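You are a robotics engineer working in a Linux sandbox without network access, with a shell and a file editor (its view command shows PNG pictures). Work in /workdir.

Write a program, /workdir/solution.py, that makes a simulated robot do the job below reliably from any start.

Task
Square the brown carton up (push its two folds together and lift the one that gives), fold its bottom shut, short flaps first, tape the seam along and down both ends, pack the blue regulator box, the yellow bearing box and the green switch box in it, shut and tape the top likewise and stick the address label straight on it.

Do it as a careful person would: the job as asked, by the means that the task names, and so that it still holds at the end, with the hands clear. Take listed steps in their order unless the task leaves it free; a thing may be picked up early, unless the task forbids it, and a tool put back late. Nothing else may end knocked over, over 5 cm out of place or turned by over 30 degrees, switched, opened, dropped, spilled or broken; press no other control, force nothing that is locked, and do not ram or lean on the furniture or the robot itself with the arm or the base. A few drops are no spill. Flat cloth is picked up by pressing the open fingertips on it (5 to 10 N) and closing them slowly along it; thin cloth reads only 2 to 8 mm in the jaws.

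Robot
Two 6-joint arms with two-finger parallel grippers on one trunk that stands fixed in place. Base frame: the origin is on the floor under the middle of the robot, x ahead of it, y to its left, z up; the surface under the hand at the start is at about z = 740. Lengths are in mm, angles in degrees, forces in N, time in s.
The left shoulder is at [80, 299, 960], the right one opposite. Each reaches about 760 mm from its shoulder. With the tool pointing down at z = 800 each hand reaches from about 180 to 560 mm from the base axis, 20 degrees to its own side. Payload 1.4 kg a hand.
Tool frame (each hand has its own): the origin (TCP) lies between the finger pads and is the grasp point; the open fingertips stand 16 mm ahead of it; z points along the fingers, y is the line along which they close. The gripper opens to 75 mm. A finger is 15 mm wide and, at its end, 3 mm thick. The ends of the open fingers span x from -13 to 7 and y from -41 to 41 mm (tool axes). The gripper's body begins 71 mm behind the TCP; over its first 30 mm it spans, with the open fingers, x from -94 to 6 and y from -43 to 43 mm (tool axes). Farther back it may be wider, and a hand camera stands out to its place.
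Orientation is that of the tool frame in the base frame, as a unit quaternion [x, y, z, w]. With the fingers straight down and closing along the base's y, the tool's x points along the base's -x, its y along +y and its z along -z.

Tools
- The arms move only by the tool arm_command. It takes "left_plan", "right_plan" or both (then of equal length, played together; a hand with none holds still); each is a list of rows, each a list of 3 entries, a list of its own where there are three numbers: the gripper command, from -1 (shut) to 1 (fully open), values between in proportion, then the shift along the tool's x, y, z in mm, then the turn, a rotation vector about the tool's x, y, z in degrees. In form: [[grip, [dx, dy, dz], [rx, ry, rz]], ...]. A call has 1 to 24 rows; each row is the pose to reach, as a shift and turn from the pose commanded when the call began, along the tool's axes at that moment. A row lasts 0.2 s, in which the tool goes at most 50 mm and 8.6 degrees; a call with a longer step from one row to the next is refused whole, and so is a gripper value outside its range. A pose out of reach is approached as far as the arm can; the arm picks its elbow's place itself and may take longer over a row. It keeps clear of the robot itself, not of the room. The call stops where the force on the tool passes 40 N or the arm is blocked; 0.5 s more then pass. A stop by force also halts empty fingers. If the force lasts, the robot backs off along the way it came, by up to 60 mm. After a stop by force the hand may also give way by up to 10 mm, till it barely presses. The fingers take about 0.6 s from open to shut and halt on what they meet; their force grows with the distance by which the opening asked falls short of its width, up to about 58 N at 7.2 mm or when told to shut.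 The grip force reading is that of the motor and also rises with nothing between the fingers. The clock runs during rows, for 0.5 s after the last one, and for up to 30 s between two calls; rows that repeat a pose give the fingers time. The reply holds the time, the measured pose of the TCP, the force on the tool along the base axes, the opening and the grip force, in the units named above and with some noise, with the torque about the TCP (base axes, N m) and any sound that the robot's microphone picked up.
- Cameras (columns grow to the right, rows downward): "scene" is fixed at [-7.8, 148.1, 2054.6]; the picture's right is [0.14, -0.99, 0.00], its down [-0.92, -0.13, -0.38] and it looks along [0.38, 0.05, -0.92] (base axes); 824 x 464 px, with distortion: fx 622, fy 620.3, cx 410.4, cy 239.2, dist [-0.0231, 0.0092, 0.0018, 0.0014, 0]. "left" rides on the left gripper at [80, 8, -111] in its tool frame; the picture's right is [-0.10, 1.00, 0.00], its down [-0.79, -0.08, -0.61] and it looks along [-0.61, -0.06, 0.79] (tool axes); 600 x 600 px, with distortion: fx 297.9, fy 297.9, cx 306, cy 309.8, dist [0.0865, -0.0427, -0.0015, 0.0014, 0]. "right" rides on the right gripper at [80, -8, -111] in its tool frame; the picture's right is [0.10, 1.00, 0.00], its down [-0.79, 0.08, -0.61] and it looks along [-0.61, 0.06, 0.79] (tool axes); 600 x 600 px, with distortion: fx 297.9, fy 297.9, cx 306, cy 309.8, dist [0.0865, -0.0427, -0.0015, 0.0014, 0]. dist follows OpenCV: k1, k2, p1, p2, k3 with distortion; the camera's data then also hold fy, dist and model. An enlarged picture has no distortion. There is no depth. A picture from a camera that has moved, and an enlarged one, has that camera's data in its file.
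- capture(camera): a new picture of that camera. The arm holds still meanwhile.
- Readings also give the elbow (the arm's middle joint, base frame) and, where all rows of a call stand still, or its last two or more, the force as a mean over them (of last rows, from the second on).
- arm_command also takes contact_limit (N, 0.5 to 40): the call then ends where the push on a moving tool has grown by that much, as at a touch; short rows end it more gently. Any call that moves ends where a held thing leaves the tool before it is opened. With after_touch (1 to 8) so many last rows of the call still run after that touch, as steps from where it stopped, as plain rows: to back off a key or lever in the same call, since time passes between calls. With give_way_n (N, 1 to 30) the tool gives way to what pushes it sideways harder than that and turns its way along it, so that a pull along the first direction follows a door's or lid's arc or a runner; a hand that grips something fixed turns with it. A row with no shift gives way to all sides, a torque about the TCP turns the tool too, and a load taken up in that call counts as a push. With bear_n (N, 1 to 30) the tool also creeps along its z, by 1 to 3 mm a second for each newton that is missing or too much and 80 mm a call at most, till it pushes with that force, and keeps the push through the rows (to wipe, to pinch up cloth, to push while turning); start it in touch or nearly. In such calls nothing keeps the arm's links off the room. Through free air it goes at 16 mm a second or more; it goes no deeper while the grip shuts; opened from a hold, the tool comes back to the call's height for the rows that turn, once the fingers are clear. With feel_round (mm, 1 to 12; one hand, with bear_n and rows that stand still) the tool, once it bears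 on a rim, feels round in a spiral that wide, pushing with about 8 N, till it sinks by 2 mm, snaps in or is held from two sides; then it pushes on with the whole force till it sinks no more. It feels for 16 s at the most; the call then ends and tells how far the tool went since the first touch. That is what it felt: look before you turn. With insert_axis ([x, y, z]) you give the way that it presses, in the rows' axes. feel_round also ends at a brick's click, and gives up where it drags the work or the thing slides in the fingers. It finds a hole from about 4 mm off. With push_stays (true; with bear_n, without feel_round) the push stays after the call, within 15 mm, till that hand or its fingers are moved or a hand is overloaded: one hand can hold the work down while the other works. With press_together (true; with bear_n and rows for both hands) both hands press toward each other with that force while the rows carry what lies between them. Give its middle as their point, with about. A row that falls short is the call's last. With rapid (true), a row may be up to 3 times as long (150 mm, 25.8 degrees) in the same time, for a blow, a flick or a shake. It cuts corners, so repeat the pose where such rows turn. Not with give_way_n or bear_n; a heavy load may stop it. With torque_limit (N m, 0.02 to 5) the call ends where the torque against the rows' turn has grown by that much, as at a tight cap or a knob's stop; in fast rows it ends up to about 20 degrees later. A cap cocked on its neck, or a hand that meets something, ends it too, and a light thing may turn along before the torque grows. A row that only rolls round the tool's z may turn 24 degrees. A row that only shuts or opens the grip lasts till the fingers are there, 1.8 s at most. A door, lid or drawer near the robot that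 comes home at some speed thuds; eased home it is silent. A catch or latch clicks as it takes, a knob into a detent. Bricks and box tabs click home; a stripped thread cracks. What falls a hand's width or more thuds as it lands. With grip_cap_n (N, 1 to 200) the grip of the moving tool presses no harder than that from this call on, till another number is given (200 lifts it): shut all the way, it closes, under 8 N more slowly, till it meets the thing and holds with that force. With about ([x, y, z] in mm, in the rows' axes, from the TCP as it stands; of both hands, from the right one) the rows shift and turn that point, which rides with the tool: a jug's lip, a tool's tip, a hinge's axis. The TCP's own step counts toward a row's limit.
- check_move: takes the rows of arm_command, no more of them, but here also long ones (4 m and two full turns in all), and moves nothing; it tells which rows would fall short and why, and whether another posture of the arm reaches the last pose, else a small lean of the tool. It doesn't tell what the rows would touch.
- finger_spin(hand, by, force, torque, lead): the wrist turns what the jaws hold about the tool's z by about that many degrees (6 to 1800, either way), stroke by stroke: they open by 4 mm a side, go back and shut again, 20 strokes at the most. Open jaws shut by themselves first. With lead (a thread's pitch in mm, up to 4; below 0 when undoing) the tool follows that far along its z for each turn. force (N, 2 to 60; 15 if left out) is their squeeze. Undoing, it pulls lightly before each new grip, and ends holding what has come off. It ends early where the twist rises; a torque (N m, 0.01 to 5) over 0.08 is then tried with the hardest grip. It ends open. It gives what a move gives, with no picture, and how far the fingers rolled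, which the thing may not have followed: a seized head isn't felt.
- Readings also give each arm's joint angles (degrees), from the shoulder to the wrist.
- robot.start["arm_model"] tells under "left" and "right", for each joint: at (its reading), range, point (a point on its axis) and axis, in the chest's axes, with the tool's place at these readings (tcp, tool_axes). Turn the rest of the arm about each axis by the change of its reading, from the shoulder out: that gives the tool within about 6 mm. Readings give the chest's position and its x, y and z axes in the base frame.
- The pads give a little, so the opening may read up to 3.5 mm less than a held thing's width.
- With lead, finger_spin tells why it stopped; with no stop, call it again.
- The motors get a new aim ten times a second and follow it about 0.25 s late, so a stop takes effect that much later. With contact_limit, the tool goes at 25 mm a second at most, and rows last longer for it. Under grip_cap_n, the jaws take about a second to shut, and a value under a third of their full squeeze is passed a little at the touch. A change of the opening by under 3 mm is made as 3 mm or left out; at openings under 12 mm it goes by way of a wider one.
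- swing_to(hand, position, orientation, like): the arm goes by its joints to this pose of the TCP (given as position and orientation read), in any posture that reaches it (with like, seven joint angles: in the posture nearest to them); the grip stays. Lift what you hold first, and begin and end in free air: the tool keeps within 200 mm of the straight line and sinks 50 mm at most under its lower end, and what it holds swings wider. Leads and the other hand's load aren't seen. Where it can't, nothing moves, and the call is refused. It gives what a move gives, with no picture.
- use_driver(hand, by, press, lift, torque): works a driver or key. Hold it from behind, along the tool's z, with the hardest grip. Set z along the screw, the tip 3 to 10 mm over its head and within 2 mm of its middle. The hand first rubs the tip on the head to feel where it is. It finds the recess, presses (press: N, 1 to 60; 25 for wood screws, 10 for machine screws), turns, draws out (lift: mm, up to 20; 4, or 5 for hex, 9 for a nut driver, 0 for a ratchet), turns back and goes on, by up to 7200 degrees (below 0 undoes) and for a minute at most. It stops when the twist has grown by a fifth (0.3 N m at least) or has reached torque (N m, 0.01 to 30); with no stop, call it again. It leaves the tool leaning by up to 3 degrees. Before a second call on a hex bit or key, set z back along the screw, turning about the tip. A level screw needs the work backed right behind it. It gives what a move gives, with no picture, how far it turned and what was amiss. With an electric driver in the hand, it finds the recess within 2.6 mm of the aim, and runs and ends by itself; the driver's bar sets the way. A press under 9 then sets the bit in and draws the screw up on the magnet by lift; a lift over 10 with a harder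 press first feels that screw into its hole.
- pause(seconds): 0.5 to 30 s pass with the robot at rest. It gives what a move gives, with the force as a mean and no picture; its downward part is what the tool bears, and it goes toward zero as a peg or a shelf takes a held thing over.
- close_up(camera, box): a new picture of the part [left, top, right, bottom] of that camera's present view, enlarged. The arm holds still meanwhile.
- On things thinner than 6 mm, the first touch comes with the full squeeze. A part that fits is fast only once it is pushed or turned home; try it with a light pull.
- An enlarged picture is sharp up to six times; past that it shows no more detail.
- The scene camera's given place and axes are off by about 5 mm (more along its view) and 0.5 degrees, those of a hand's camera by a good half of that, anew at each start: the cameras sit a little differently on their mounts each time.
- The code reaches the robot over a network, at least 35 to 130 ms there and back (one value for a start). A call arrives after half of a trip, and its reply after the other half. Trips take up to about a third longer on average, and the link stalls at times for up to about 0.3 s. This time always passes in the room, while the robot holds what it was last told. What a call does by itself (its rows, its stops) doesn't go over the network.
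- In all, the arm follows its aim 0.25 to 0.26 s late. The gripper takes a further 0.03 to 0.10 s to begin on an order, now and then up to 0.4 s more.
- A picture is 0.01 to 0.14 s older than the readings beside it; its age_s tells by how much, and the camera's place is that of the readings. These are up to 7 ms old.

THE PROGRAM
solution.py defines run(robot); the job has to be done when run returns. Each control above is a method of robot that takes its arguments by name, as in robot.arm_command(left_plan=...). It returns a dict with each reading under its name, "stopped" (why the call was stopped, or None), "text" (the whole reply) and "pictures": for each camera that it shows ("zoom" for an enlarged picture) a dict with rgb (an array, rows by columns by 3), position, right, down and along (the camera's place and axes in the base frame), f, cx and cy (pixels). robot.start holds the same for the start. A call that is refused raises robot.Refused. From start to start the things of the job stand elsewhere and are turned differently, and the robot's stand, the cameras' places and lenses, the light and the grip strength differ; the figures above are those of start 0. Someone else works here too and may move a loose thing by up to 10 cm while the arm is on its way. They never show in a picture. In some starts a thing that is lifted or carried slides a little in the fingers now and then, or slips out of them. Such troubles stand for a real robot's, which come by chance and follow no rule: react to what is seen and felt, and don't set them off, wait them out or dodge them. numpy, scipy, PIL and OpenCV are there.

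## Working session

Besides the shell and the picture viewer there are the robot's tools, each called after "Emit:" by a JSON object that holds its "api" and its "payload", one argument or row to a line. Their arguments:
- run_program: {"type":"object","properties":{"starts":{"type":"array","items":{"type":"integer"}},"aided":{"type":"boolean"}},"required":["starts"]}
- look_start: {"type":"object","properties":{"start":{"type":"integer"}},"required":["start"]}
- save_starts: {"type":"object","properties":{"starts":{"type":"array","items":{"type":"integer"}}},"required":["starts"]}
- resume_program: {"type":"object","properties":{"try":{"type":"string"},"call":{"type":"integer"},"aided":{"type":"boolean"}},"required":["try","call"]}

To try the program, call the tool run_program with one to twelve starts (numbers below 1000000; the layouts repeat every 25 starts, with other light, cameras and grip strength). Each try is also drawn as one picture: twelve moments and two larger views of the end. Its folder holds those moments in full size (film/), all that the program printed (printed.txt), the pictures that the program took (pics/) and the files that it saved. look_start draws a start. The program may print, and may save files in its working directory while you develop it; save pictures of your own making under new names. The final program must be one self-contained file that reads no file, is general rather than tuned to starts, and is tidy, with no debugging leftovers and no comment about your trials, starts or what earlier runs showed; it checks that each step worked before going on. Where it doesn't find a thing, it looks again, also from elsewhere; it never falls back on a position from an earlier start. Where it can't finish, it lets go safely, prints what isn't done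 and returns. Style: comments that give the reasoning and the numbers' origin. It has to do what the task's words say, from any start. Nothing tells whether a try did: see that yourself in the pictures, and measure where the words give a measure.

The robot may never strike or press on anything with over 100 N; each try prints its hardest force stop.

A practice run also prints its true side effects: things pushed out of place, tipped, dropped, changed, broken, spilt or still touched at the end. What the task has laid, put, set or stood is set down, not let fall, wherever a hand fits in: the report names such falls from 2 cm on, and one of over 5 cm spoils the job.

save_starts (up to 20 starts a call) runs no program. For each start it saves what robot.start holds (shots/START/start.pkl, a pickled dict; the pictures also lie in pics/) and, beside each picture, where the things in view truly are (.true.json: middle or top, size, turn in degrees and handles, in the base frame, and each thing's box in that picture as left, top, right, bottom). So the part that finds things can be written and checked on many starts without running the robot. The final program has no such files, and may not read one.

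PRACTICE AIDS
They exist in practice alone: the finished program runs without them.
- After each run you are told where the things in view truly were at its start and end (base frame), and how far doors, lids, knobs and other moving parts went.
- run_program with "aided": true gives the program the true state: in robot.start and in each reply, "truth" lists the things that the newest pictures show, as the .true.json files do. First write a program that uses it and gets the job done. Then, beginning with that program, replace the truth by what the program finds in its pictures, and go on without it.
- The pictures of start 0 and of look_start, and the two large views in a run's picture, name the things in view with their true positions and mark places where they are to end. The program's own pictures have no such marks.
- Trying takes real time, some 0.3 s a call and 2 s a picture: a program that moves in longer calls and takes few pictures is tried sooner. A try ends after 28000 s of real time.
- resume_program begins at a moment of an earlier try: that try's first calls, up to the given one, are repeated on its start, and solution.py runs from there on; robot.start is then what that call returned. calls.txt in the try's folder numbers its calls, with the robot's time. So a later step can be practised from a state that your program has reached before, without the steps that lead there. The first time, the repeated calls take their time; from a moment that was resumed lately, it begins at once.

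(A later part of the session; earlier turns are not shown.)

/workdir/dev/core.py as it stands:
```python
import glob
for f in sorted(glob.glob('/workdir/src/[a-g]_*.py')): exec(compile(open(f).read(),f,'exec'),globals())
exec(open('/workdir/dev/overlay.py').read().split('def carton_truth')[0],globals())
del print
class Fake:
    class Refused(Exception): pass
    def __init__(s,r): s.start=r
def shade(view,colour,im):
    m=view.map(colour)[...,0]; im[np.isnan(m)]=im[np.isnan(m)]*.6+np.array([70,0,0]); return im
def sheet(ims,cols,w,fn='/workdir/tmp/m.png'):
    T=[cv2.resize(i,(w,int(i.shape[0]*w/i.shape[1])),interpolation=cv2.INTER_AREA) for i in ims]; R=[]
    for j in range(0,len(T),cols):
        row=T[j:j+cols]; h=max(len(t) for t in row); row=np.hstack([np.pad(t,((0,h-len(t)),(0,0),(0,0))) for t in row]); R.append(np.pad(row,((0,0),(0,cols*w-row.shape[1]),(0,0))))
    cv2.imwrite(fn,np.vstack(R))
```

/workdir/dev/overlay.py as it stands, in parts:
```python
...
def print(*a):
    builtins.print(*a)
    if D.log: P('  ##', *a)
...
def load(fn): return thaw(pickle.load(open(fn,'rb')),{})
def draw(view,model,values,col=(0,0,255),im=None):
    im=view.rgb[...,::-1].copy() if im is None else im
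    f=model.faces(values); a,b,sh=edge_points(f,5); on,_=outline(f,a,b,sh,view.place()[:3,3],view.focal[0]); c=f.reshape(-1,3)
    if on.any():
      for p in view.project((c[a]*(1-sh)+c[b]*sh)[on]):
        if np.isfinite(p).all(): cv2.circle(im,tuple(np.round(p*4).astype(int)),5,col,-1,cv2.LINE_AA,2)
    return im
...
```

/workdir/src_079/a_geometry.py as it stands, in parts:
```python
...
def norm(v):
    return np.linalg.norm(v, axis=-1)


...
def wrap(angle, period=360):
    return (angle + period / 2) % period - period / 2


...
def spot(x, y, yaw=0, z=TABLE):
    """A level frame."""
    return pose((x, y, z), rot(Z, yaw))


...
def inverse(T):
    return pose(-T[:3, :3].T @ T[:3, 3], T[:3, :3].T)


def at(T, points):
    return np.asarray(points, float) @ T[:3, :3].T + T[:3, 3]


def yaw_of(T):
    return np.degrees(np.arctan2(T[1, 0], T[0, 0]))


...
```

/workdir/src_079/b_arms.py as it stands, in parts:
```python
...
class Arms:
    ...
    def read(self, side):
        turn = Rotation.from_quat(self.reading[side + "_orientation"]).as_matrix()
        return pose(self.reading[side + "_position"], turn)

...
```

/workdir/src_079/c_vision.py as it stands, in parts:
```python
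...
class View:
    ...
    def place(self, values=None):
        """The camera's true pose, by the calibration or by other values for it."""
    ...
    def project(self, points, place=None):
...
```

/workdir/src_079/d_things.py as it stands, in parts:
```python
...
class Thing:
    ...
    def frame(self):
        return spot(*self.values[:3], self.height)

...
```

```bash
cd /workdir && grep -A16 'STEP.*tumble  #0' runs/079_start45/log.txt | cut -c1-220; grep edge runs/079_start*/log.txt | grep -v '##'; echo; grep -A22 'STEP.*peel_label  #0' runs/079_start34/log.txt | cut -c1-220;  grep -A32 'STEP.*peel_label  #0' runs/079_start29/log.txt | cut -c1-180
```

```text
STEP 428 t=799 [15] tumble  #0
    429 tumble:1550 l tip[390 146 978] e[-0  1  4] r[-0 -0 -0] F[-1  1  2] o0.0 | r tip[ 397 -167  977] e[-0 -1  3] r[-0 -0  0] F[-2  0 -0] o0.0
  see 432 Carton#0 slr s=0.95 [436.5 -10.2   1.   90.4  88.5  88.7  90.   90. ] (0.5s) TRUE mid[452.    0.5 876. ] front[539.0, 4.0, 876.0] tilt90 yaw92 in[452.0, 1.0, 921.0] 2 bbf=90 fbf=90 lbf=92 rbf=92 bw=90 lw=90 rw=
    433 tumble:1553 l tip[392 131 878] e[2 1 4] r[ 0 -1 -0] F[0 1 3] o0.0 | r tip[ 398 -151  878] e[ 2 -1  4] r[-0 -1  0] F[-0 -2  3] o0.0
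    434 tumble:1555 l tip[388 112 876] e[  9  28 -17] r[5 1 7] F[-3  8  3] o0.0 | r tip[ 394 -132  877] e[ 16 -26 -12] r[-4 -0 -7] F[  1 -10  -1] o0.0
    435 tumble:1556 l tip[388 112 950] e[  4  27 -19] r[8 0 4] F[-4  8 -1] o0.0 | r tip[ 393 -134  947] e[  9 -29 -21] r[-8 -1 -4] F[-3 -7 -2] o0.0
    436 tumble:1557 l tip[464 112 893] e[16 32  0] r[ 5 -3  4] F[-4  9  2] o0.0 | r tip[ 469 -130  892] e[ 21 -32   1] r[-5 -3 -4] F[  0 -10   4] o0.0
    437 tumble:1559 l tip[454 140 878] e[-0 -2  4] r[-0 -1 -0] F[-5  0  0] o0.0 | r tip[ 461 -158  876] e[1 1 3] r[ 0 -0 -0] F[-5  2  1] o0.0
    438 tumble:1560 l tip[452 156 966] e[-1 -1 -7] r[ 0  1 -0] F[-1 -1 -3] o0.0 | r tip[ 460 -174  965] e[-1  0 -9] r[-0  1 -0] F[-0  2 -3] o0.0
STEP 439 t=819 [15] tumble  #1
    440 look:1133 l tip[ 289  252 1030] e[2 1 2] r[ 0 -0 -0] F[ 3 -2  2] o0.0 | r tip[ 287 -251 1029] e[0 0 0] r[-0  0 -0] F[ 1 -0  2] o0.0
  see 443 Carton(lying)#0 slr s=0.27 [488.  -13.8  -1.7  88.9  16.2   3.4  -2.1   2.7] (3.3s) TRUE mid[507.    3.  876.5] front[546.0, 4.0, 799.0] tilt27 yaw92 in[547.0, 4.0, 897.0] 2 bbf=90 lbf=91 rbf=91 bw=90 lw=90 rw=
    444 find:1120 r tip[ 367  -52 1020] e[-1 -1  2] r[1 0 0] F[-5 -5 -4] o0.0
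  see 447 Carton(lying)#0 slr s=0.45 [489.5 -11.2   0.1  90.5  23.1   1.2  -1.6  -0.8] (3.1s) TRUE mid[507.    3.  876.5] front[546.0, 4.0, 799.0] tilt27 yaw92 in[547.0, 4.0, 897.0] 2 bbf=90 fbf=90 lbf=91 rbf=91 bw=90 lw
    448 find:1120 r tip[ 277  -38 1004] e[ 1  1 -3] r[-0  1 -0] F[5 4 4] o0.0
  see 451 Carton(lying)#0 slr s=0.39 [489.8 -17.5  -0.7  92.2  13.3  -1.1   2.8  -0.2] (3.1s) TRUE mid[507.    3.  876.5] front[546.0, 4.0, 799.0] tilt27 yaw92 in[547.0, 4.0, 897.0] 2 bbf=90 lbf=91 rbf=91 ftf=3 bw=90 lw=
    452 find:1120 r tip[ 463  -84 1027] e[-1 -2  1] r[-0 -1  0] F[-9 -3 -6] o0.0
runs/079_start27/log.txt:  edge [316.   0.] 0.0
runs/079_start29/log.txt:  edge [210.9  -7.4] -2.0
runs/079_start34/log.txt:  edge [232.   0.] 0.0
runs/079_start36/log.txt:  edge [316.   0.] 0.0
runs/079_start38/log.txt:  edge [214.   0.] 0.0
runs/079_start42/log.txt:  edge [364.   0.] 0.0
runs/079_start44/log.txt:  edge [261.8  -9.1] -2.0
runs/079_start45/log.txt:  edge [208.   0.] 0.0
runs/079_start47/log.txt:  edge [337.   0.] 0.0
runs/079_start49/log.txt:  edge [325.   0.] 0.0

STEP 816 t=1496 [25] peel_label  #0
  see 819 Label#0 slr s=0.88 [648.5 -60.1   0.1] (0.5s) TRUE [640.0, -60.0, 815.0] yaw-90 tilt0
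    821 peel_label:1860 r tip[544 -63 873] e[ 1 -0  4] r[-0 -0  0] F[-1 -1  3] o35.9
  see 824 Label#0 slr s=0.90 [649.  -59.6  -0.2] (0.5s) TRUE [640.0, -60.0, 815.0] yaw-90 tilt0
    825 peel_label:1862 r tip[562 -65 814] e[-4 -2  1] r[-0  0 -0] F[-4 -2  4] o35.9
    826 peel_label:1862 r tip[568 -62 816] e[-2 -0  3] r[ 0 -0 -0] F[-2 -1  2] o35.9
    827 peel_label:1863 r tip[605 -63 820] e[-1  0  6] r[ 0 -1 -0] F[-4 -1  2] o35.9
    828 peel_label:1863 r tip[605 -64 808] e[-3 -1  1] r[-0  0 -0] F[-3 -2  2] o35.9
     !! 829 stopped in row 2 (right hand): the force on the tool passed its limit at 40 N (the readings are from after the stop); the commanded pose is now the measured one
    829 peel_label:1864 r tip[609 -62 823] e[ 2  2 15] r[ 1 -2 -0] F[-1  1 -0] o0.0
  ## peel_label: the arm stopped: stopped in row 2 (right hand): the force on the tool passed its limit at 40 N (the readings are from after the stop); the commanded pose is now the measured one
    830 back_off:1172 r tip[579 -64 888] e[ -2  -2 -16] r[-1  2  0] F[-0 -1 -4] o0.0
STEP 831 t=1517 [25] peel_label  #1
  see 834 Label#0 slr s=0.31 [ 638.6 -152.6   -3.2] (0.9s) TRUE [604.0, -61.0, 861.0] yaw-90 tilt38
    836 find:1120 r tip[ 547 -128  982] e[ 1  3 -4] r[-1  1 -0] F[-11  -3  -5] o0.0
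  see 840 Label#0 slr s=0.21 [670.9 -46.8  -1.3] (0.9s) TRUE [552.0, -114.0, 936.0] yaw-10 tilt75
    841 find:1120 r tip[485 -89 973] e[ 1 -0  4] r[ 1 -1 -1] F[-6 -3 -1] o0.0
  see 844 Label#0 slr s=0.15 [671.7 -72.   -0. ] (1.0s) TRUE [484.0, -80.0, 925.0] yaw26 tilt90
    845 find:1120 r tip[ 591 -145 1003] e[-5  1 -0] r[-1  0  0] F[-8 -1 -4] o0.0
  see 848 Label#0 slr s=0.17 [565.  -70.4  -0.1] (0.8s) TRUE [602.0, -129.0, 966.0] yaw-15 tilt72
    849 find:1120 r tip[ 580 -169  980] e[ 1 -1 -5] r[-0  0 -1] F[-5 -2 -3] o0.0
  see 852 Label#0 slr s=0.22 [639.7 102.  -24.7] (1.0s) TRUE [582.0, -151.0, 938.0] yaw92 tilt105
    854 find:1120 r tip[528 -40 987] e[ 0 -1  1] r[-0  0  0] F[-8 -6 -4] o0.0
STEP 934 t=1766 [25] peel_label  #0
  see 937 Label#0 slr s=0.90 [629.7 -70.7  -0.9] (0.5s) TRUE [640.0, -60.0, 815.0] yaw-90 tilt0
    939 peel_label:1860 r tip[526 -78 866] e[ 3 -6 -2] r[-1  0 -0] F[1 0 3] o36.0
  see 942 Label#0 slr s=0.91 [630.2 -70.8  -0.9] (0.5s) TRUE [640.0, -60.0, 815.0] yaw-90 tilt0
    943 peel_label:1862 r tip[545 -80 811] e[-2 -7 -3] r[-0  0 -0] F[-4 -0  4] o36.0
    944 peel_label:1862 r tip[550 -74 814] e[ 0 -8 -2] r[-0  0 -0] F[-1 -2  2] o36.0
    945 peel_label:1863 r tip[586 -79 813] e[-2 -6 -0] r[ 0 -0 -1] F[-3 -1  2] o36.0
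    946 peel_label:1863 r tip[588 -75 812] e[-0 -7 -1] r[ 0 -0 -0] F[-3 -2  2] o36.0
    947 peel_label:1864 r tip[591 -75 823] e[ 2 -8  9] r[ 0 -2 -1] F[-5 -1  4] o0.2
    949 peel_label:1866 r tip[457 -75 899] e[ 3 -3 -9] r[-1  1 -0] F[ 3  1 -4] o0.2
STEP 950 t=1794 [25] peel_label  #1
    953 peel_label:1855 r tip[ 286 -254 1020] e[-1 -3 -9] r[-1  1 -1] F[ 0  3 -4] o0.2
STEP 956 t=1808 [26] stick_label  #0
  see 958 Carton#0 sl s=0.91 [404.6 223.3   3.1  90.2  89.6  89.9  90.   90. ] (0.6s) TRUE mid[409.5 231.5 792. ] front[496.0, 238.0, 792.0] tilt90 yaw-86 in[409.0, 232.0, 748.0] 4
    960 stick_label:1886 r tip[369 211 945] e[ 4 -4 -3] r[-0  0 -0] F[-0 -0  2] o0.2
  see 962 Carton#0 sl s=0.94 [404.7 223.3   3.2  90.   89.8  89.9  90.   90. ] (0.6s) TRUE mid[409.5 231.5 792. ] front[496.0, 238.0, 792.0] tilt90 yaw-86 in[409.0, 232.0, 748.0] 4
    963 stick_label:1888 r tip[369 212 924] e[ 4 -4  1] r[ 0 -0 -0] F[-2 -4  3] o0.2
    964 stick_label:1888 r tip[367 216 922] e[ 5 -4  0] r[ 0 -0 -0] F[-0 -0  2] o0.2
    965 stick_label:1889 r tip[370 195 857] e[3 1 9] r[ 1 -0 -0] F[-2  0  4] o0.2
    966 stick_label:1890 l tip[356 257 906] e[-4  1  1] r[-0  0  0] F[-0  0 -0] o45.2
    967 stick_label:1891 l tip[361 257 848] e[13 -4 16] r[-2 -3  0] F[ 0 -0 10] o45.2
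    968 stick_label:1893 r tip[369 195 856] e[2 1 8] r[ 1 -1 -0] F[-2 -2  2] o12.2
    969 stick_label:1894 r tip[372 137 865] e[  2  -1 -13] r[-1  1 -1] F[ 4  4 -3] o12.2
    970 stick_label:1895 r tip[379   8 925] e[  3  -1 -13] r[-1  1 -1] F[ 4  2 -2] o12.2
    972 stick_label:1896 l tip[362 182 865] e[-2  1 -5] r[ 0  1 -0] F[-0  1 -3] o45.2
    973 stick_label:1899 l tip[363 182 920] e[-1  1 -5] r[0 1 0] F[-1  1 -3] o45.2
STEP 974 t=1848 [26] stick_label  #1
    976 look:1133 l tip[ 288  252 1029] e[ 1  1 -0] r[ 0 -0  0] F[1 0 2] o45.2 | r tip[ 289 -251 1027] e[ 2  0 -2] r[ 0  0 -0] F[2 0 2] o12.2
  see 979 Carton#0 slr s=0.91 [405.3 223.1   2.7  90.6  89.4  89.8  90.   90. ] (0.9s) TRUE mid[409. 231. 792.] front[496.0, 238.0, 792.0] tilt90 yaw-86 in[409.0, 232.0, 748.0] 4 b
  see 982 Label#0 slr s=0.92 [362.4 234.7  94. ] (0.5s) TRUE [366.0, 242.0, 845.0] yaw4 tilt0
STEP 983 t=1860 [27] return_gun  #0
  see 984 Gun#0 s s=0.91 [ 429.7 -468.8  -89.4] (0.2s) TRUE [444.0, -462.0, 769.0] yaw-89 tilt0
    986 grip:1257 r tip[ 407 -408  820] e[-5 -3 -0] r[-0  0  0] F[-4  2  2] o50.2
```

```bash
cd /workdir && ls runs/079_start34/v08[0-9][0-9].jpg runs/079_start45/v04[3-6][0-9].jpg
```

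```text
runs/079_start34/v0804.jpg
runs/079_start34/v0815.jpg
runs/079_start34/v0819.jpg
runs/079_start34/v0824.jpg
runs/079_start34/v0834.jpg
runs/079_start34/v0840.jpg
runs/079_start34/v0844.jpg
runs/079_start34/v0848.jpg
runs/079_start34/v0852.jpg
runs/079_start34/v0857.jpg
runs/079_start34/v0862.jpg
runs/079_start34/v0866.jpg
runs/079_start34/v0870.jpg
runs/079_start34/v0874.jpg
runs/079_start34/v0878.jpg
runs/079_start34/v0883.jpg
runs/079_start34/v0888.jpg
runs/079_start34/v0892.jpg
runs/079_start34/v0896.jpg
runs/079_start45/v0432.jpg
runs/079_start45/v0443.jpg
runs/079_start45/v0447.jpg
runs/079_start45/v0451.jpg
runs/079_start45/v0455.jpg
runs/079_start45/v0459.jpg
runs/079_start45/v0464.jpg
```

```bash
cd /workdir && for s in 27 36; do grep -A12 'STEP.*peel_label  #0' runs/079_start$s/log.txt | cut -c1-150; done; python3 - <<'E'
exec(open('/workdir/dev/core.py').read())
ims=[]
for run,n in(('34',824),('29',942)):
    d=load(f'runs/079_start{run}/v{n:04d}.pkl')
    for w in d['views']:
        m=d['models'][0]; im=draw(w,m,m.values); c=w.project(m.frame[:3,3]).astype(int); r=int(110*w.focal[0]/norm(w.place()[:3,3]-m.frame[:3,3]))
        im=np.pad(im,((r,r),(r,r),(0,0))); ims.append(im[c[1]:c[1]+2*r,c[0]:c[0]+2*r])
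sheet(ims,3,400)
E
python3 - <<'E'
import json,glob
for f in glob.glob('/workdir/shots/*/**/*.true.json',recursive=True):
    d=json.load(open(f)); d=d if isinstance(d,list) else d.get('things',d.get('truth'))
    for t in d:
        if 'feeder' in t['name']: print(f[-30:],t); break
    else: continue
    break
E
```

```text
STEP 867 t=1618 [25] peel_label  #0
  see 870 Label#0 slr s=0.79 [731.9  -4.4   0.7] (0.5s) TRUE [740.0, -10.0, 815.0] yaw-90 tilt0
    872 peel_label:1860 r tip[625 -12 870] e[-2 -3  2] r[-0  0  0] F[-3 -2  2] o36.0
  see 875 Label#0 slr s=0.79 [733.   -4.3   0.8] (0.6s) TRUE [740.0, -10.0, 815.0] yaw-90 tilt0
    876 peel_label:1862 r tip[646 -13 816] e[-4 -4  3] r[-0  0  0] F[-6 -3  4] o36.0
    877 peel_label:1862 r tip[651  -8 817] e[-2 -4  7] r[ 0 -0  0] F[-4 -2  2] o36.0
    878 peel_label:1863 r tip[688  -9 820] e[-2 -1  7] r[ 1 -1 -0] F[-10  -4   4] o36.0
    879 peel_label:1863 r tip[690  -8 813] e[-1 -1  7] r[ 0 -0 -0] F[-8 -4  4] o36.0
    880 peel_label:1864 r tip[692  -7 826] e[ 1  0 20] r[ 1 -2 -1] F[-8 -4  4] o0.2
    882 peel_label:1866 r tip[558 -11 904] e[ 1 -1 -5] r[-0 -0  0] F[ 4  2 -2] o0.2
STEP 883 t=1645 [25] peel_label  #1
    885 peel_label:1855 r tip[ 287 -253 1028] e[ 0 -2 -0] r[-0  0 -0] F[-0  1 -1] o0.2
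STEP 888 t=1658 [26] stick_label  #0
STEP 813 t=1488 [25] peel_label  #0
  see 816 Label#0 slr s=0.75 [729.6 -66.4  25.2] (0.5s) TRUE [737.0, -73.0, 815.0] yaw-65 tilt0
    818 peel_label:1860 r tip[ 633 -116  869] e[-2 -2  1] r[-0  0  0] F[-3 -1  1] o36.0
  see 821 Label#0 slr s=0.75 [730.9 -66.4  25.3] (0.5s) TRUE [737.0, -73.0, 815.0] yaw-65 tilt0
    822 peel_label:1862 r tip[ 655 -105  817] e[-1 -1  3] r[-0  0  0] F[-7 -3  4] o36.0
    823 peel_label:1862 r tip[ 656 -104  813] e[-2 -2  3] r[-0  0  0] F[-4 -1  3] o36.0
    824 peel_label:1863 r tip[692 -88 820] e[ 0 -1  7] r[-0 -1  0] F[-6 -2  2] o36.0
    825 peel_label:1863 r tip[692 -87 810] e[-0 -1  4] r[-0 -0  0] F[-4 -2  2] o36.0
    826 peel_label:1864 r tip[696 -86 825] e[ 4  0 17] r[ 1 -3  1] F[-4 -3  4] o0.1
    828 peel_label:1866 r tip[ 574 -142  905] e[ 2  2 -4] r[ 0 -0 -0] F[ 6  2 -4] o0.1
STEP 829 t=1514 [25] peel_label  #1
    831 peel_label:1855 r tip[ 288 -251 1024] e[ 1 -0 -4] r[-0  0 -0] F[2 1 1] o0.1
STEP 834 t=1525 [26] stick_label  #0
ots/3/pics/000_scene.true.json {'name': 'label feeder', 'centre': [666.0, -60.0, 777.0], 'size': [120.0, 118.0, 75.0], 'yaw': -90.0, 'tilt': 0, 'foot_top_z': [740.0, 815.0], 'box': [492, 123, 550, 181]}
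```

View /workdir/tmp/m.png

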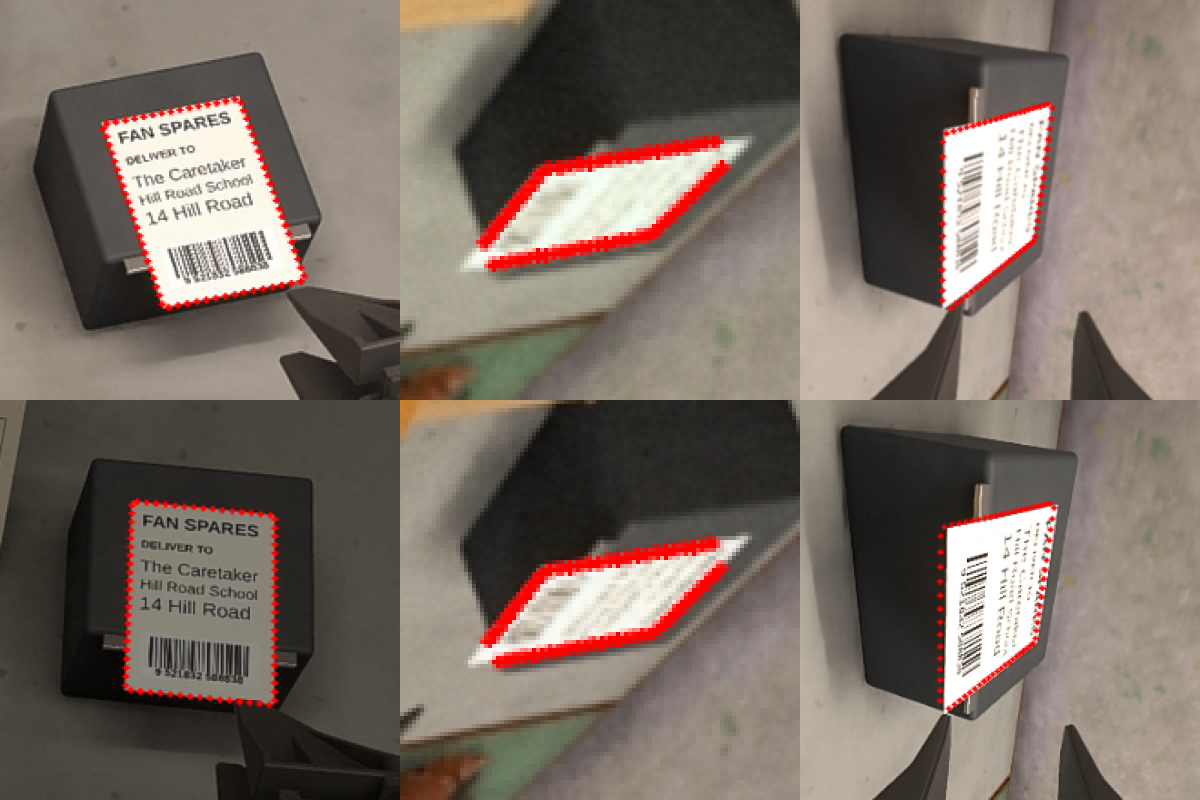

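```bash
cd /workdir && for d in runs/079_start*; do echo "${d: -2} $(awk '/STEP.*\[15\]/{f=1} /STEP.*\[16\]/{f=0} f' $d/log.txt | grep '  see' | sed -E 's/.*Carton(\(lying\))?#(.) [a-z]+ s=(\S+) \[ *(\S+) +(\S+) +(\S+).*TRUE mid\[ *(\S+) +(\S+) +(\S+) *\].*tilt([0-9]+).*/\1\2 (\4,\5,\6) T(\7,\8,\9)/' | uniq | head -6 | tr '\n' '|')"; done | cut -c1-260; echo; for d in runs/079_start*; do echo "${d: -2} $(awk '/STEP.*\[15\]/{f=1} /STEP.*\[16\]/{f=0} f' $d/log.txt | grep 'tumble:155[67]' | head -2 | sed -E 's/.*l tip(\[[^]]*\]) e(\[[^]]*\]).*r tip(\[[^]]*\]) e(\[[^]]*\]).*/\1 \2 \3 \4/' | tr '\n' '|')"; done
python3 - <<'E'
exec(open('/workdir/dev/core.py').read())
import re
for d in sorted(glob.glob('runs/079_*')):
    m=[l.split()[1] for l in open(d+'/log.txt') if re.match(r'STEP.*\[19\].*#0',l)]
    if not m: continue
    T=load(f'{d}/mark{int(m[0]):04d}.pkl')['T']; v=sorted(f for f in glob.glob(d+'/v*.pkl') if int(f[-8:-4])>int(m[0]))[0]; T.update(load(v)['truth'])
    c=T['brown carton inside']; K=spot(*c['top'][:2],(c['yaw']+180)%180-90)
    print(d[-2:],*[f"{k.split()[0]} {at(inverse(K),T[k]['centre'])} {wrap(T[k]['yaw']-yaw_of(K),90):.0f}" for k in('blue regulator box','yellow bearing box','green switch box')])
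E
```

```text
27 0 (439.8,-11.6,0.8) T(446.,-13.5,876.)|(lying)0 (463.,-9.4,1.5) T(468.,-14.,828.5)|(lying)0 (461.9,-11.3,1.5) T(468.,-14.,828.5)|0 (450.5,-9.8,0.7) T(457.5,-14.,792.)|
29 0 (438.6,-11.6,1.3) T(446.5,-4.,876.)|(lying)0 (461.2,-13.7,1.5) T(468.,-6.,828.5)|(lying)0 (460.2,-14.4,1.7) T(468.,-6.,828.5)|0 (448.3,-14.4,1.2) T(456.5,-7.,792.)|
34 0 (442.,-11.,0.) T(430.,-10.,876.)|(lying)0 (459.1,-13.1,-0.9) T(449.5,-11.5,828.5)|(lying)0 (459.2,-13.6,-0.8) T(449.5,-11.5,828.5)|0 (443.4,-10.,-1.3) T(434.,-10.5,792.)|
36 0 (438.9,-10.8,0.6) T(444.5,-14.,876.)|(lying)0 (466.1,-10.5,-0.3) T(471.,-14.5,828.5)|(lying)0 (465.3,-11.8,-0.3) T(471.,-14.5,828.5)|0 (454.8,-8.5,-0.6) T(460.,-13.,792.)|
38 0 (439.2,-11.3,0.9) T(449.5,-6.,876.)|(lying)0 (459.3,-12.4,1.3) T(469.,-7.,828.5)|(lying)0 (458.7,-14.,1.4) T(469.,-7.,828.5)|0 (445.9,-11.1,0.6) T(456.5,-6.5,792.)|
42 
44 0 (437.5,-11.4,1.4) T(446.,1.,876.)|(lying)0 (466.,-16.4,1.1) T(473.,-2.5,828.5)|(lying)0 (464.6,-17.6,0.9) T(473.,-2.5,828.5)|0 (455.1,-17.1,-0.1) T(463.5,-5.,792.)|
45 0 (436.5,-10.2,1.) T(452.,0.5,876.)|(lying)0 (488.,-13.8,-1.7) T(507.,3.,876.5)|(lying)0 (489.5,-11.2,0.1) T(507.,3.,876.5)|(lying)0 (489.8,-17.5,-0.7) T(507.,3.,876.5)|(lying)0 (490.2,-10.7,0.4) T(507.,3.,876.5)|1 (451.,-9.,0.1) T(507.,3.,876.5)|
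47 0 (440.2,-10.9,0.6) T(429.,-2.,876.)|(lying)0 (469.8,-14.4,1.3) T(457.5,-4.,828.5)|(lying)0 (468.8,-14.8,1.4) T(457.5,-4.,828.5)|0 (455.8,-14.2,0.5) T(444.,-5.,792.)|
49 0 (438.8,-10.7,0.4) T(439.5,-4.5,876.)|(lying)0 (465.8,-8.3,0.4) T(466.,-3.5,828.5)|(lying)0 (465.4,-9.2,0.4) T(466.,-3.5,828.5)|0 (455.8,-10.4,1.) T(456.,-4.5,792.)|

27 [391 110 948] [  5  28 -20] [ 393 -131  949] [  4 -27 -18]|[459 111 881] [ 10  32 -11] [ 457 -129  881] [  6 -30 -10]|
29 [388 108 949] [  3  26 -21] [ 398 -135  949] [ 10 -29 -18]|[456 108 881] [  7  29 -12] [ 463 -134  876] [ 13 -34 -14]|
34 [391 111 949] [  3  27 -19] [ 393 -133  947] [  4 -30 -19]|[462 111 883] [11 30 -9] [ 459 -131  878] [  8 -33 -12]|
36 [391 112 949] [  5  28 -20] [ 395 -132  948] [  7 -28 -19]|[459 110 879] [ 10  30 -13] [ 462 -131  875] [ 11 -32 -15]|
38 [389 108 951] [  3  27 -18] [ 395 -133  948] [  7 -28 -18]|[456 109 878] [  7  31 -13] [ 461 -130  877] [ 11 -31 -13]|
42 
44 [387 109 948] [  1  27 -21] [ 397 -136  949] [ 10 -29 -19]|[457 109 883] [  9  30 -10] [ 465 -134  878] [ 15 -33 -13]|
45 [388 112 950] [  4  27 -19] [ 393 -134  947] [  9 -29 -21]|[464 112 893] [16 32  0] [ 469 -130  892] [ 21 -32   1]|
47 [390 110 947] [ -1  29 -20] [ 396 -136  947] [  6 -29 -21]|[461 110 879] [  8  32 -13] [ 462 -134  877] [ 10 -33 -14]|
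49 [392 111 948] [  5  28 -20] [ 392 -133  948] [  5 -28 -19]|[461 110 880] [ 12  31 -11] [ 462 -131  876] [ 12 -32 -15]|
27 blue [-32.   -0.6  26. ] 0 yellow [-37.    1.4  61. ] 0 green [37.  -0.4 22. ] 1
29 blue [-30.   -1.5  26. ] -1 yellow [-39.   -0.3  61. ] 1 green [35.   0.4 23. ] 0
34 blue [-32.9  -3.2  26. ] 0 yellow [-40.    0.6  60. ] 0 green [34.9  2.2 22. ] 0
36 blue [-34.   -2.6  26. ] -1 yellow [-41.    1.3  60. ] 0 green [33.  -1.4 23. ] -1
38 blue [-35.   -1.6  26. ] 1 yellow [-40.    0.3  61. ] 1 green [34.   1.6 22. ] 0
44 blue [-33.   -0.4  26. ] 1 yellow [-40.1  -3.3  61. ] 1 green [34.   0.4 23. ] 2
47 blue [-33.  -5.  26.] 1 yellow [-40. -16.  61.] 1 green [34.  1. 22.] 1
```

```bash
cd /workdir && n=$(grep -n '## tape: the arm' runs/079_start44/log.txt | cut -d: -f1); sed -n "$((n-6)),$((n+16))p" runs/079_start44/log.txt | cut -c1-200; echo; for s in 44 29; do n=$(grep -n '## fold_long' runs/079_start$s/log.txt | cut -d: -f1); sed -n "$((n-7)),$((n+6))p" runs/079_start$s/log.txt | cut -c1-220; done; n=$(grep -n '## move_gun' runs/079_start34/log.txt | cut -d: -f1); sed -n "$((n-8)),$((n+5))p" runs/079_start34/log.txt | cut -c1-200;  n=$(grep -n '## pack: the arm' runs/079_start29/log.txt | cut -d: -f1); sed -n "$((n-5)),$((n+14))p" runs/079_start29/log.txt | cut -c1-160
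```

```text
    660 grip:1262 r tip[ 413 -436  748] e[ 0 -2  0] r[ 0 -0 -0] F[0 0 2] o50.4
    661 grip:1263 r tip[ 413 -437  748] e[ 0 -3  1] r[-0 -0 -1] F[1 0 3] o21.9
    662 take_gun:1271 r tip[ 412 -441  791] e[-12   5 -18] r[ 1  3 -0] F[-2  0  0] o21.6
     !! 663 stopped in row 14 (right hand): the held thing left the tool; the commanded pose is now the measured one
    663 run_gun:1689 r tip[ 503 -392  887] e[   6 -109 -181] r[-54  32   0] F[-0 -0 -0] o0.0
         roller [-136.4 -414.2  -66.3]
  ## tape: the arm stopped: stopped in row 14 (right hand): the held thing left the tool; the commanded pose is now the measured one
    664 back_off:1172 l tip[ 414   17 1025] e[10 -1 71] r[ -8 -10   1] F[-1  0 -3] o56.6
  ## the tape gun has slipped out of the fingers
    665 let_go:1159 r tip[ 503 -392  887] e[0 0 0] r[0 0 0] F[-1 -0  0] o45.3
    666 back_off:1172 r tip[ 483 -390  971] e[ 1  1 -7] r[ 0  1 -0] F[ 2  1 -2] o45.3
STEP 667 t=1198 [23] tape  #1
    668 look:1133 l tip[ 288  256 1052] e[ 0  7 21] r[ -8 -10   1] F[2 4 3] o56.6 | r tip[ 288 -251 1030] e[ 2 -0  1] r[-1 -0 -0] F[ 1 -1  1] o45.3
  see 672 Carton#1 slr s=0.87 [421.4 -51.   14.6  91.4  54.4  53.1  85.8  74.3] (1.3s) TRUE mid[430.5 -39.5 792. ] front[348.0, -66.0, 792.0] tilt90 yaw106 in[431.0, -41.0, 748.0] 16 fbf=90 lbf=90 btf
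STEP 673 t=1206 [23] place [425, -50, 17] #0
  see 674 Gun#0 s s=0.91 [ 531.  -443.7 -170.7] (0.4s) TRUE [548.0, -429.0, 769.0] yaw-170 tilt0
    677 grip:1257 r tip[ 578 -393  825] e[ 1 -0  5] r[ 0 -1  0] F[-13   3  -0] o50.1
  see 679 Gun#0 sr s=0.77 [ 531.7 -445.1 -170.9] (0.4s) TRUE [548.0, -429.0, 769.0] yaw-170 tilt0
     margin right -39 [ 594.1 -417.9  826. ] [-14.3  62.6  44.7  72.7  90.  156.6]
    680 grip:1261 r tip[ 579 -393  818] e[1 1 8] r[ 0 -1  1] F[-10   2   0] o50.1
     margin right -39 [ 594.1 -417.9  766. ] [-14.3  66.1  51.7  62.2  90.  156.6]
    681 grip:1262 r tip[ 588 -394  777] e[ 9 -0 28] r[ 0 -3  1] F[ 5 -2  9] o49.9
  ## move_gun: something is in the right hand's way

STEP 607 t=1097 [22] fold_long_flap ['far'] #0
    609 fold_long_flap:1631 l tip[530 -37 985] e[-0 -0 10] r[-0 -1 -0] F[ 3 -1  2] o0.0
  see 611 Carton#0 sr s=0.90 [424.5 -38.8   6.2  91.4  52.1  -1.6  87.8  88. ] (0.4s) TRUE mid[433.  -27.5 792. ] front[347.0, -41.0, 792.0] tilt90 yaw98 bbf=90 fbf=90 lbf=90 rbf=90 ftf=52 ltf=92 rtf=90 bw=91 lw=89 rw=89
    612 fold_long_flap:1634 l tip[530 -36 953] e[ 0 -0  8] r[-0 -1 -0] F[ 0 -1  2] o0.0
    613 fold_long_flap:1635 l tip[531 -37 937] e[ 1 -1 12] r[-1 -1 -0] F[-1  1  3] o0.0
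     !! 615 stopped in row 23 (left hand): the arm was blocked (hand on something outside); the commanded pose is now the measured one
    615 fold_long_flap:1637 l tip[470 -47 877] e[ 67 -37  87] r[-13 -18   4] F[1 1 1] o0.0
  ## fold_long_flap: the arm stopped: stopped in row 23 (left hand): the arm was blocked (hand on something outside); the commanded pose is now the measured one
    616 back_off:1172 l tip[438 -33 937] e[ -7   5 -24] r[ 4  5 -1] F[-2  2 -3] o0.0
STEP 617 t=1121 [22] fold_long_flap ['far'] #1
    619 look:1133 l tip[ 293  253 1041] e[ 7  2 13] r[ 3  4 -1] F[4 1 4] o0.0
  see 623 Carton#0 slr s=0.92 [398.5 -33.    9.9  91.5  51.6  45.4  85.9  86.9] (1.6s) TRUE mid[407.  -22.5 792. ] front[322.0, -41.0, 792.0] tilt90 yaw101 in[407.0, -24.0, 748.0] 11 fbf=90 lbf=90 rbf=90 btf=46 ftf=52 lt
STEP 624 t=1132 [23] tape  #0
    626 place:1518 l tip[339 115 892] e[1 1 3] r[-0 -0 -0] F[ 4 -0  2] o0.0 | r tip[ 392 -194  890] e[ 1 -1  1] r[-0 -0 -0] F[-0 -1  2] o0.0
STEP 736 t=1382 [22] fold_long_flap ['far'] #0
    738 fold_long_flap:1631 l tip[527 -39 982] e[1 1 7] r[-0 -0 -0] F[-0  0  2] o0.0
  see 740 Carton#0 sr s=0.94 [419.5 -41.3   6.7  90.6  51.8  -2.   88.   88. ] (0.6s) TRUE mid[428. -35. 792.] front[342.0, -48.0, 792.0] tilt90 yaw98 bbf=90 fbf=90 lbf=90 rbf=90 ftf=52 ltf=92 rtf=90 bw=91 lw=89 rw=89
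    741 fold_long_flap:1634 l tip[527 -40 952] e[ 1 -1  6] r[-0 -0 -0] F[ 1 -1  2] o0.0
    742 fold_long_flap:1635 l tip[528 -40 936] e[ 2 -1 10] r[-1 -1 -0] F[ 2 -1  3] o0.0
     !! 744 stopped in row 23 (left hand): the arm was blocked (hand on something outside); the commanded pose is now the measured one
    744 fold_long_flap:1637 l tip[466 -50 875] e[ 67 -36  87] r[-13 -17   4] F[-0  0 -1] o0.0
  ## fold_long_flap: the arm stopped: stopped in row 23 (left hand): the arm was blocked (hand on something outside); the commanded pose is now the measured one
    745 back_off:1172 l tip[435 -36 935] e[ -7   4 -24] r[ 4  4 -1] F[ 2 -2 -2] o0.0
STEP 746 t=1408 [22] fold_long_flap ['far'] #1
    748 look:1133 l tip[ 295  253 1039] e[ 9  2 11] r[ 3  4 -1] F[ 1 -1  1] o0.0
  see 752 Carton#0 slr s=0.93 [394.3 -35.3   9.7  90.6  52.3  44.5  88.   82.5] (1.8s) TRUE mid[403. -30. 792.] front[318.0, -47.0, 792.0] tilt90 yaw101 bbf=90 fbf=90 lbf=90 rbf=90 btf=45 ftf=52 ltf=92 rtf=90 bw=91 lw=89
STEP 753 t=1419 [23] tape  #0
    755 place:1518 l tip[334 114 892] e[0 1 3] r[-0 -0 -0] F[-2  2  2] o0.0 | r tip[ 387 -199  888] e[ 0 -4 -1] r[-0  0 -0] F[-1 -1  1] o0.0
     margin right -31 [ 513.  -580.6  826. ] [ -29.3   58.2   53.1   68.7   90.  -148.9]
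    67 grip:1261 r tip[ 494 -582  818] e[4 1 8] r[-1 -1 -0] F[-4  4  1] o49.9
     margin right -31 [ 513.  -580.6  766. ] [ -29.3   62.4   58.9   58.7   90.  -148.9]
    68 grip:1262 r tip[ 496 -584  760] e[ 6 -1 10] r[-1 -1 -0] F[-2  1  2] o49.9
     margin right -29 [ 531.  -574.1  755.5] [ -27.7   67.4   51.5   61.1   90.  -147.3]
    69 grip:1262 r tip[ 510 -583  750] e[ 1 -6 10] r[-1 -1 -1] F[-11   5   2] o49.9
    70 grip:1263 r tip[ 511 -580  746] e[ 2 -3  7] r[-1 -1 -1] F[-1  0  1] o0.0
    71 grip:1264 r tip[ 513 -581  747] e[ 4 -3  7] r[-1 -1 -0] F[ 1 -1  2] o49.5
  ## move_gun: the jaws did not get the tape gun
    72 back_off:1172 r tip[ 508 -579  832] e[ -4   0 -15] r[ 1  1 -0] F[-6  3 -3] o49.9
STEP 73 t=118 [3] move_gun  #2
  see 75 Gun#0 sr s=0.78 [ 432.5 -465.6  -90.4] (0.7s) TRUE [422.0, -467.0, 769.0] yaw-91 tilt0
STEP 76 t=121 [4] drag_flat  #0
    77 look:1133 r tip[ 289 -253 1030] e[ 3 -2  2] r[-1 -0 -0] F[ 2 -2  2] o49.9
    590 grip:1262 l tip[372 417 744] e[4 0 5] r[ 0 -1 -0] F[0 0 2] o74.8
    591 grip:1263 l tip[372 416 743] e[ 3 -0  4] r[ 0 -0 -0] F[-1  0  1] o51.8
    592 pack:1819 l tip[370 415 790] e[-1 -2 -4] r[-0  1 -0] F[ 1  1 -2] o48.8
     !! 593 stopped in row 1 (left hand): the held thing left the tool; the commanded pose is now the measured one
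    593 pack:1827 l tip[371 415 794] e[   6  313 -161] r[  6   9 159] F[ 1  1 -0] o10.2
  ## pack: the arm stopped: stopped in row 1 (left hand): the held thing left the tool; the commanded pose is now the measured one
  ## the yellow bearing box has slipped out of the fingers
    594 let_go:1159 l tip[371 416 794] e[-0  0  0] r[0 0 0] F[-1 -0  1] o44.4
    595 back_off:1172 l tip[370 415 888] e[-1 -1 -6] r[-0  1  0] F[ 0 -1 -2] o44.4
STEP 596 t=1120 [17] pack [-35, 46] #1
    598 look:1133 l tip[ 288  253 1029] e[1 2 0] r[ 0 -0  0] F[1 1 1] o44.4
  see 602 Carton#0 slr s=0.94 [397.5  98.4  -0.4  90.5   1.4   0.5   1.   -1.8] (0.8s) TRUE mid[404.  105.5 792. ] front[317.0, 104.0, 792.0] tilt90 yaw91 in[40
  see 603 Box#0 s s=0.00 [370.  412.5  69.2] (0.4s) TRUE [372.0, 424.0, 755.0] yaw-109 tilt0
    604 find:1120 l tip[357 407 924] e[-3 -2  2] r[-0 -0 -0] F[-2 -0  1] o44.4
  see 606 Box#0 sl s=0.64 [375.4 421.7  69.9] (0.7s) TRUE [372.0, 424.0, 755.0] yaw-109 tilt0
    607 grip:1257 l tip[379 424 797] e[ 2 -0  3] r[ 0 -0 -1] F[1 2 0] o74.4
  see 609 Box#0 sl s=0.82 [469.1 445.2  69.3] (0.5s) TRUE [467.0, 448.0, 755.0] yaw-108 tilt0
  ## pack: the yellow bearing box has been moved
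    610 back_off:1172 l tip[377 422 892] e[-2 -2 -5] r[-0  1  0] F[-1 -1 -2] o74.4
STEP 611 t=1145 [17] pack [-35, 46] #2
```

```bash
cd /workdir && grep 'see.*Gun' runs/079_start34/log.txt | head -8 | cut -c1-140; sed -n '/STEP 6[0-9] /,/grip:1261/p' runs/079_start34/log.txt | head -12| cut -c1-160; python3 - <<'E'
exec(open('/workdir/dev/core.py').read())
import re
ns=[int(l.split()[1]) for l in open('runs/079_start34/log.txt') if re.match(r'  see.*Gun',l)][:8]
sheet([cv2.imread(f'runs/079_start34/v{n:04d}.jpg') for n in ns if 55<n<76],2,640)
E
grep -h 'see.*Gun' runs/079_start*/log.txt | sed -E 's/.*Gun#0 ([a-z]+) s=(\S+) \[ *(\S+) +(\S+) +([^] ]+) *\].*TRUE \[([^,]+), ([^,]+),.*yaw(\S+).*/\1 \2 \3 \4 \5 \6 \7 \8/' | awk 'NF==8{d=sqrt(($3-$6)^2+($4-$7)^2); if(d>30) b[int($2*20)]++; else g[int($2*20)]++} END{for(i=0;i<21;i++) if(g[i]||b[i]) print i/20, "good",g[i]+0,"bad",b[i]+0}'
```

```text
  see 42 Gun#0 slr s=0.89 [ 458.5 -247.7   10.5] (1.3s) TRUE [449.0, -246.0, 769.0] yaw10 tilt0
  see 46 Gun#0 slr s=0.88 [ 458.  -247.6   10.4] (0.6s) TRUE [449.0, -246.0, 769.0] yaw10 tilt0
  see 50 Gun#0 slr s=0.87 [ 456.1 -246.2    9.9] (0.6s) TRUE [449.0, -246.0, 769.0] yaw10 tilt0
  see 62 Gun#0 sr s=0.61 [ 465.7 -531.5 -240.4] (1.0s) TRUE [426.0, -469.0, 769.0] yaw-89 tilt0
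  see 66 Gun#0 sr s=0.13 [ 457.2 -543.4 -255.9] (0.9s) TRUE [426.0, -469.0, 769.0] yaw-89 tilt0
  see 75 Gun#0 sr s=0.78 [ 432.5 -465.6  -90.4] (0.7s) TRUE [422.0, -467.0, 769.0] yaw-91 tilt0
  see 277 Gun#0 s s=0.76 [ 433.6 -465.   -90.3] (0.2s) TRUE [422.0, -467.0, 769.0] yaw-91 tilt0
  see 293 Gun#0 sr s=0.72 [ 429.4 -463.6  -90.8] (0.4s) TRUE [422.0, -467.0, 769.0] yaw-91 tilt0
STEP 60 t=94 [3] move_gun  #1
  see 62 Gun#0 sr s=0.61 [ 465.7 -531.5 -240.4] (1.0s) TRUE [426.0, -469.0, 769.0] yaw-89 tilt0
    64 grip:1257 r tip[ 491 -581  825] e[2 3 4] r[-0 -0 -0] F[-1  1  1] o49.9
  see 66 Gun#0 sr s=0.13 [ 457.2 -543.4 -255.9] (0.9s) TRUE [426.0, -469.0, 769.0] yaw-89 tilt0
     margin right -31 [ 513.  -580.6  826. ] [ -29.3   58.2   53.1   68.7   90.  -148.9]
    67 grip:1261 r tip[ 494 -582  818] e[4 1 8] r[-1 -1 -0] F[-4  4  1] o49.9
0 good 2 bad 0
0.1 good 0 bad 1
0.6 good 0 bad 1
0.65 good 4 bad 0
0.7 good 7 bad 0
0.75 good 24 bad 0
0.8 good 34 bad 0
0.85 good 50 bad 0
0.9 good 30 bad 0
```

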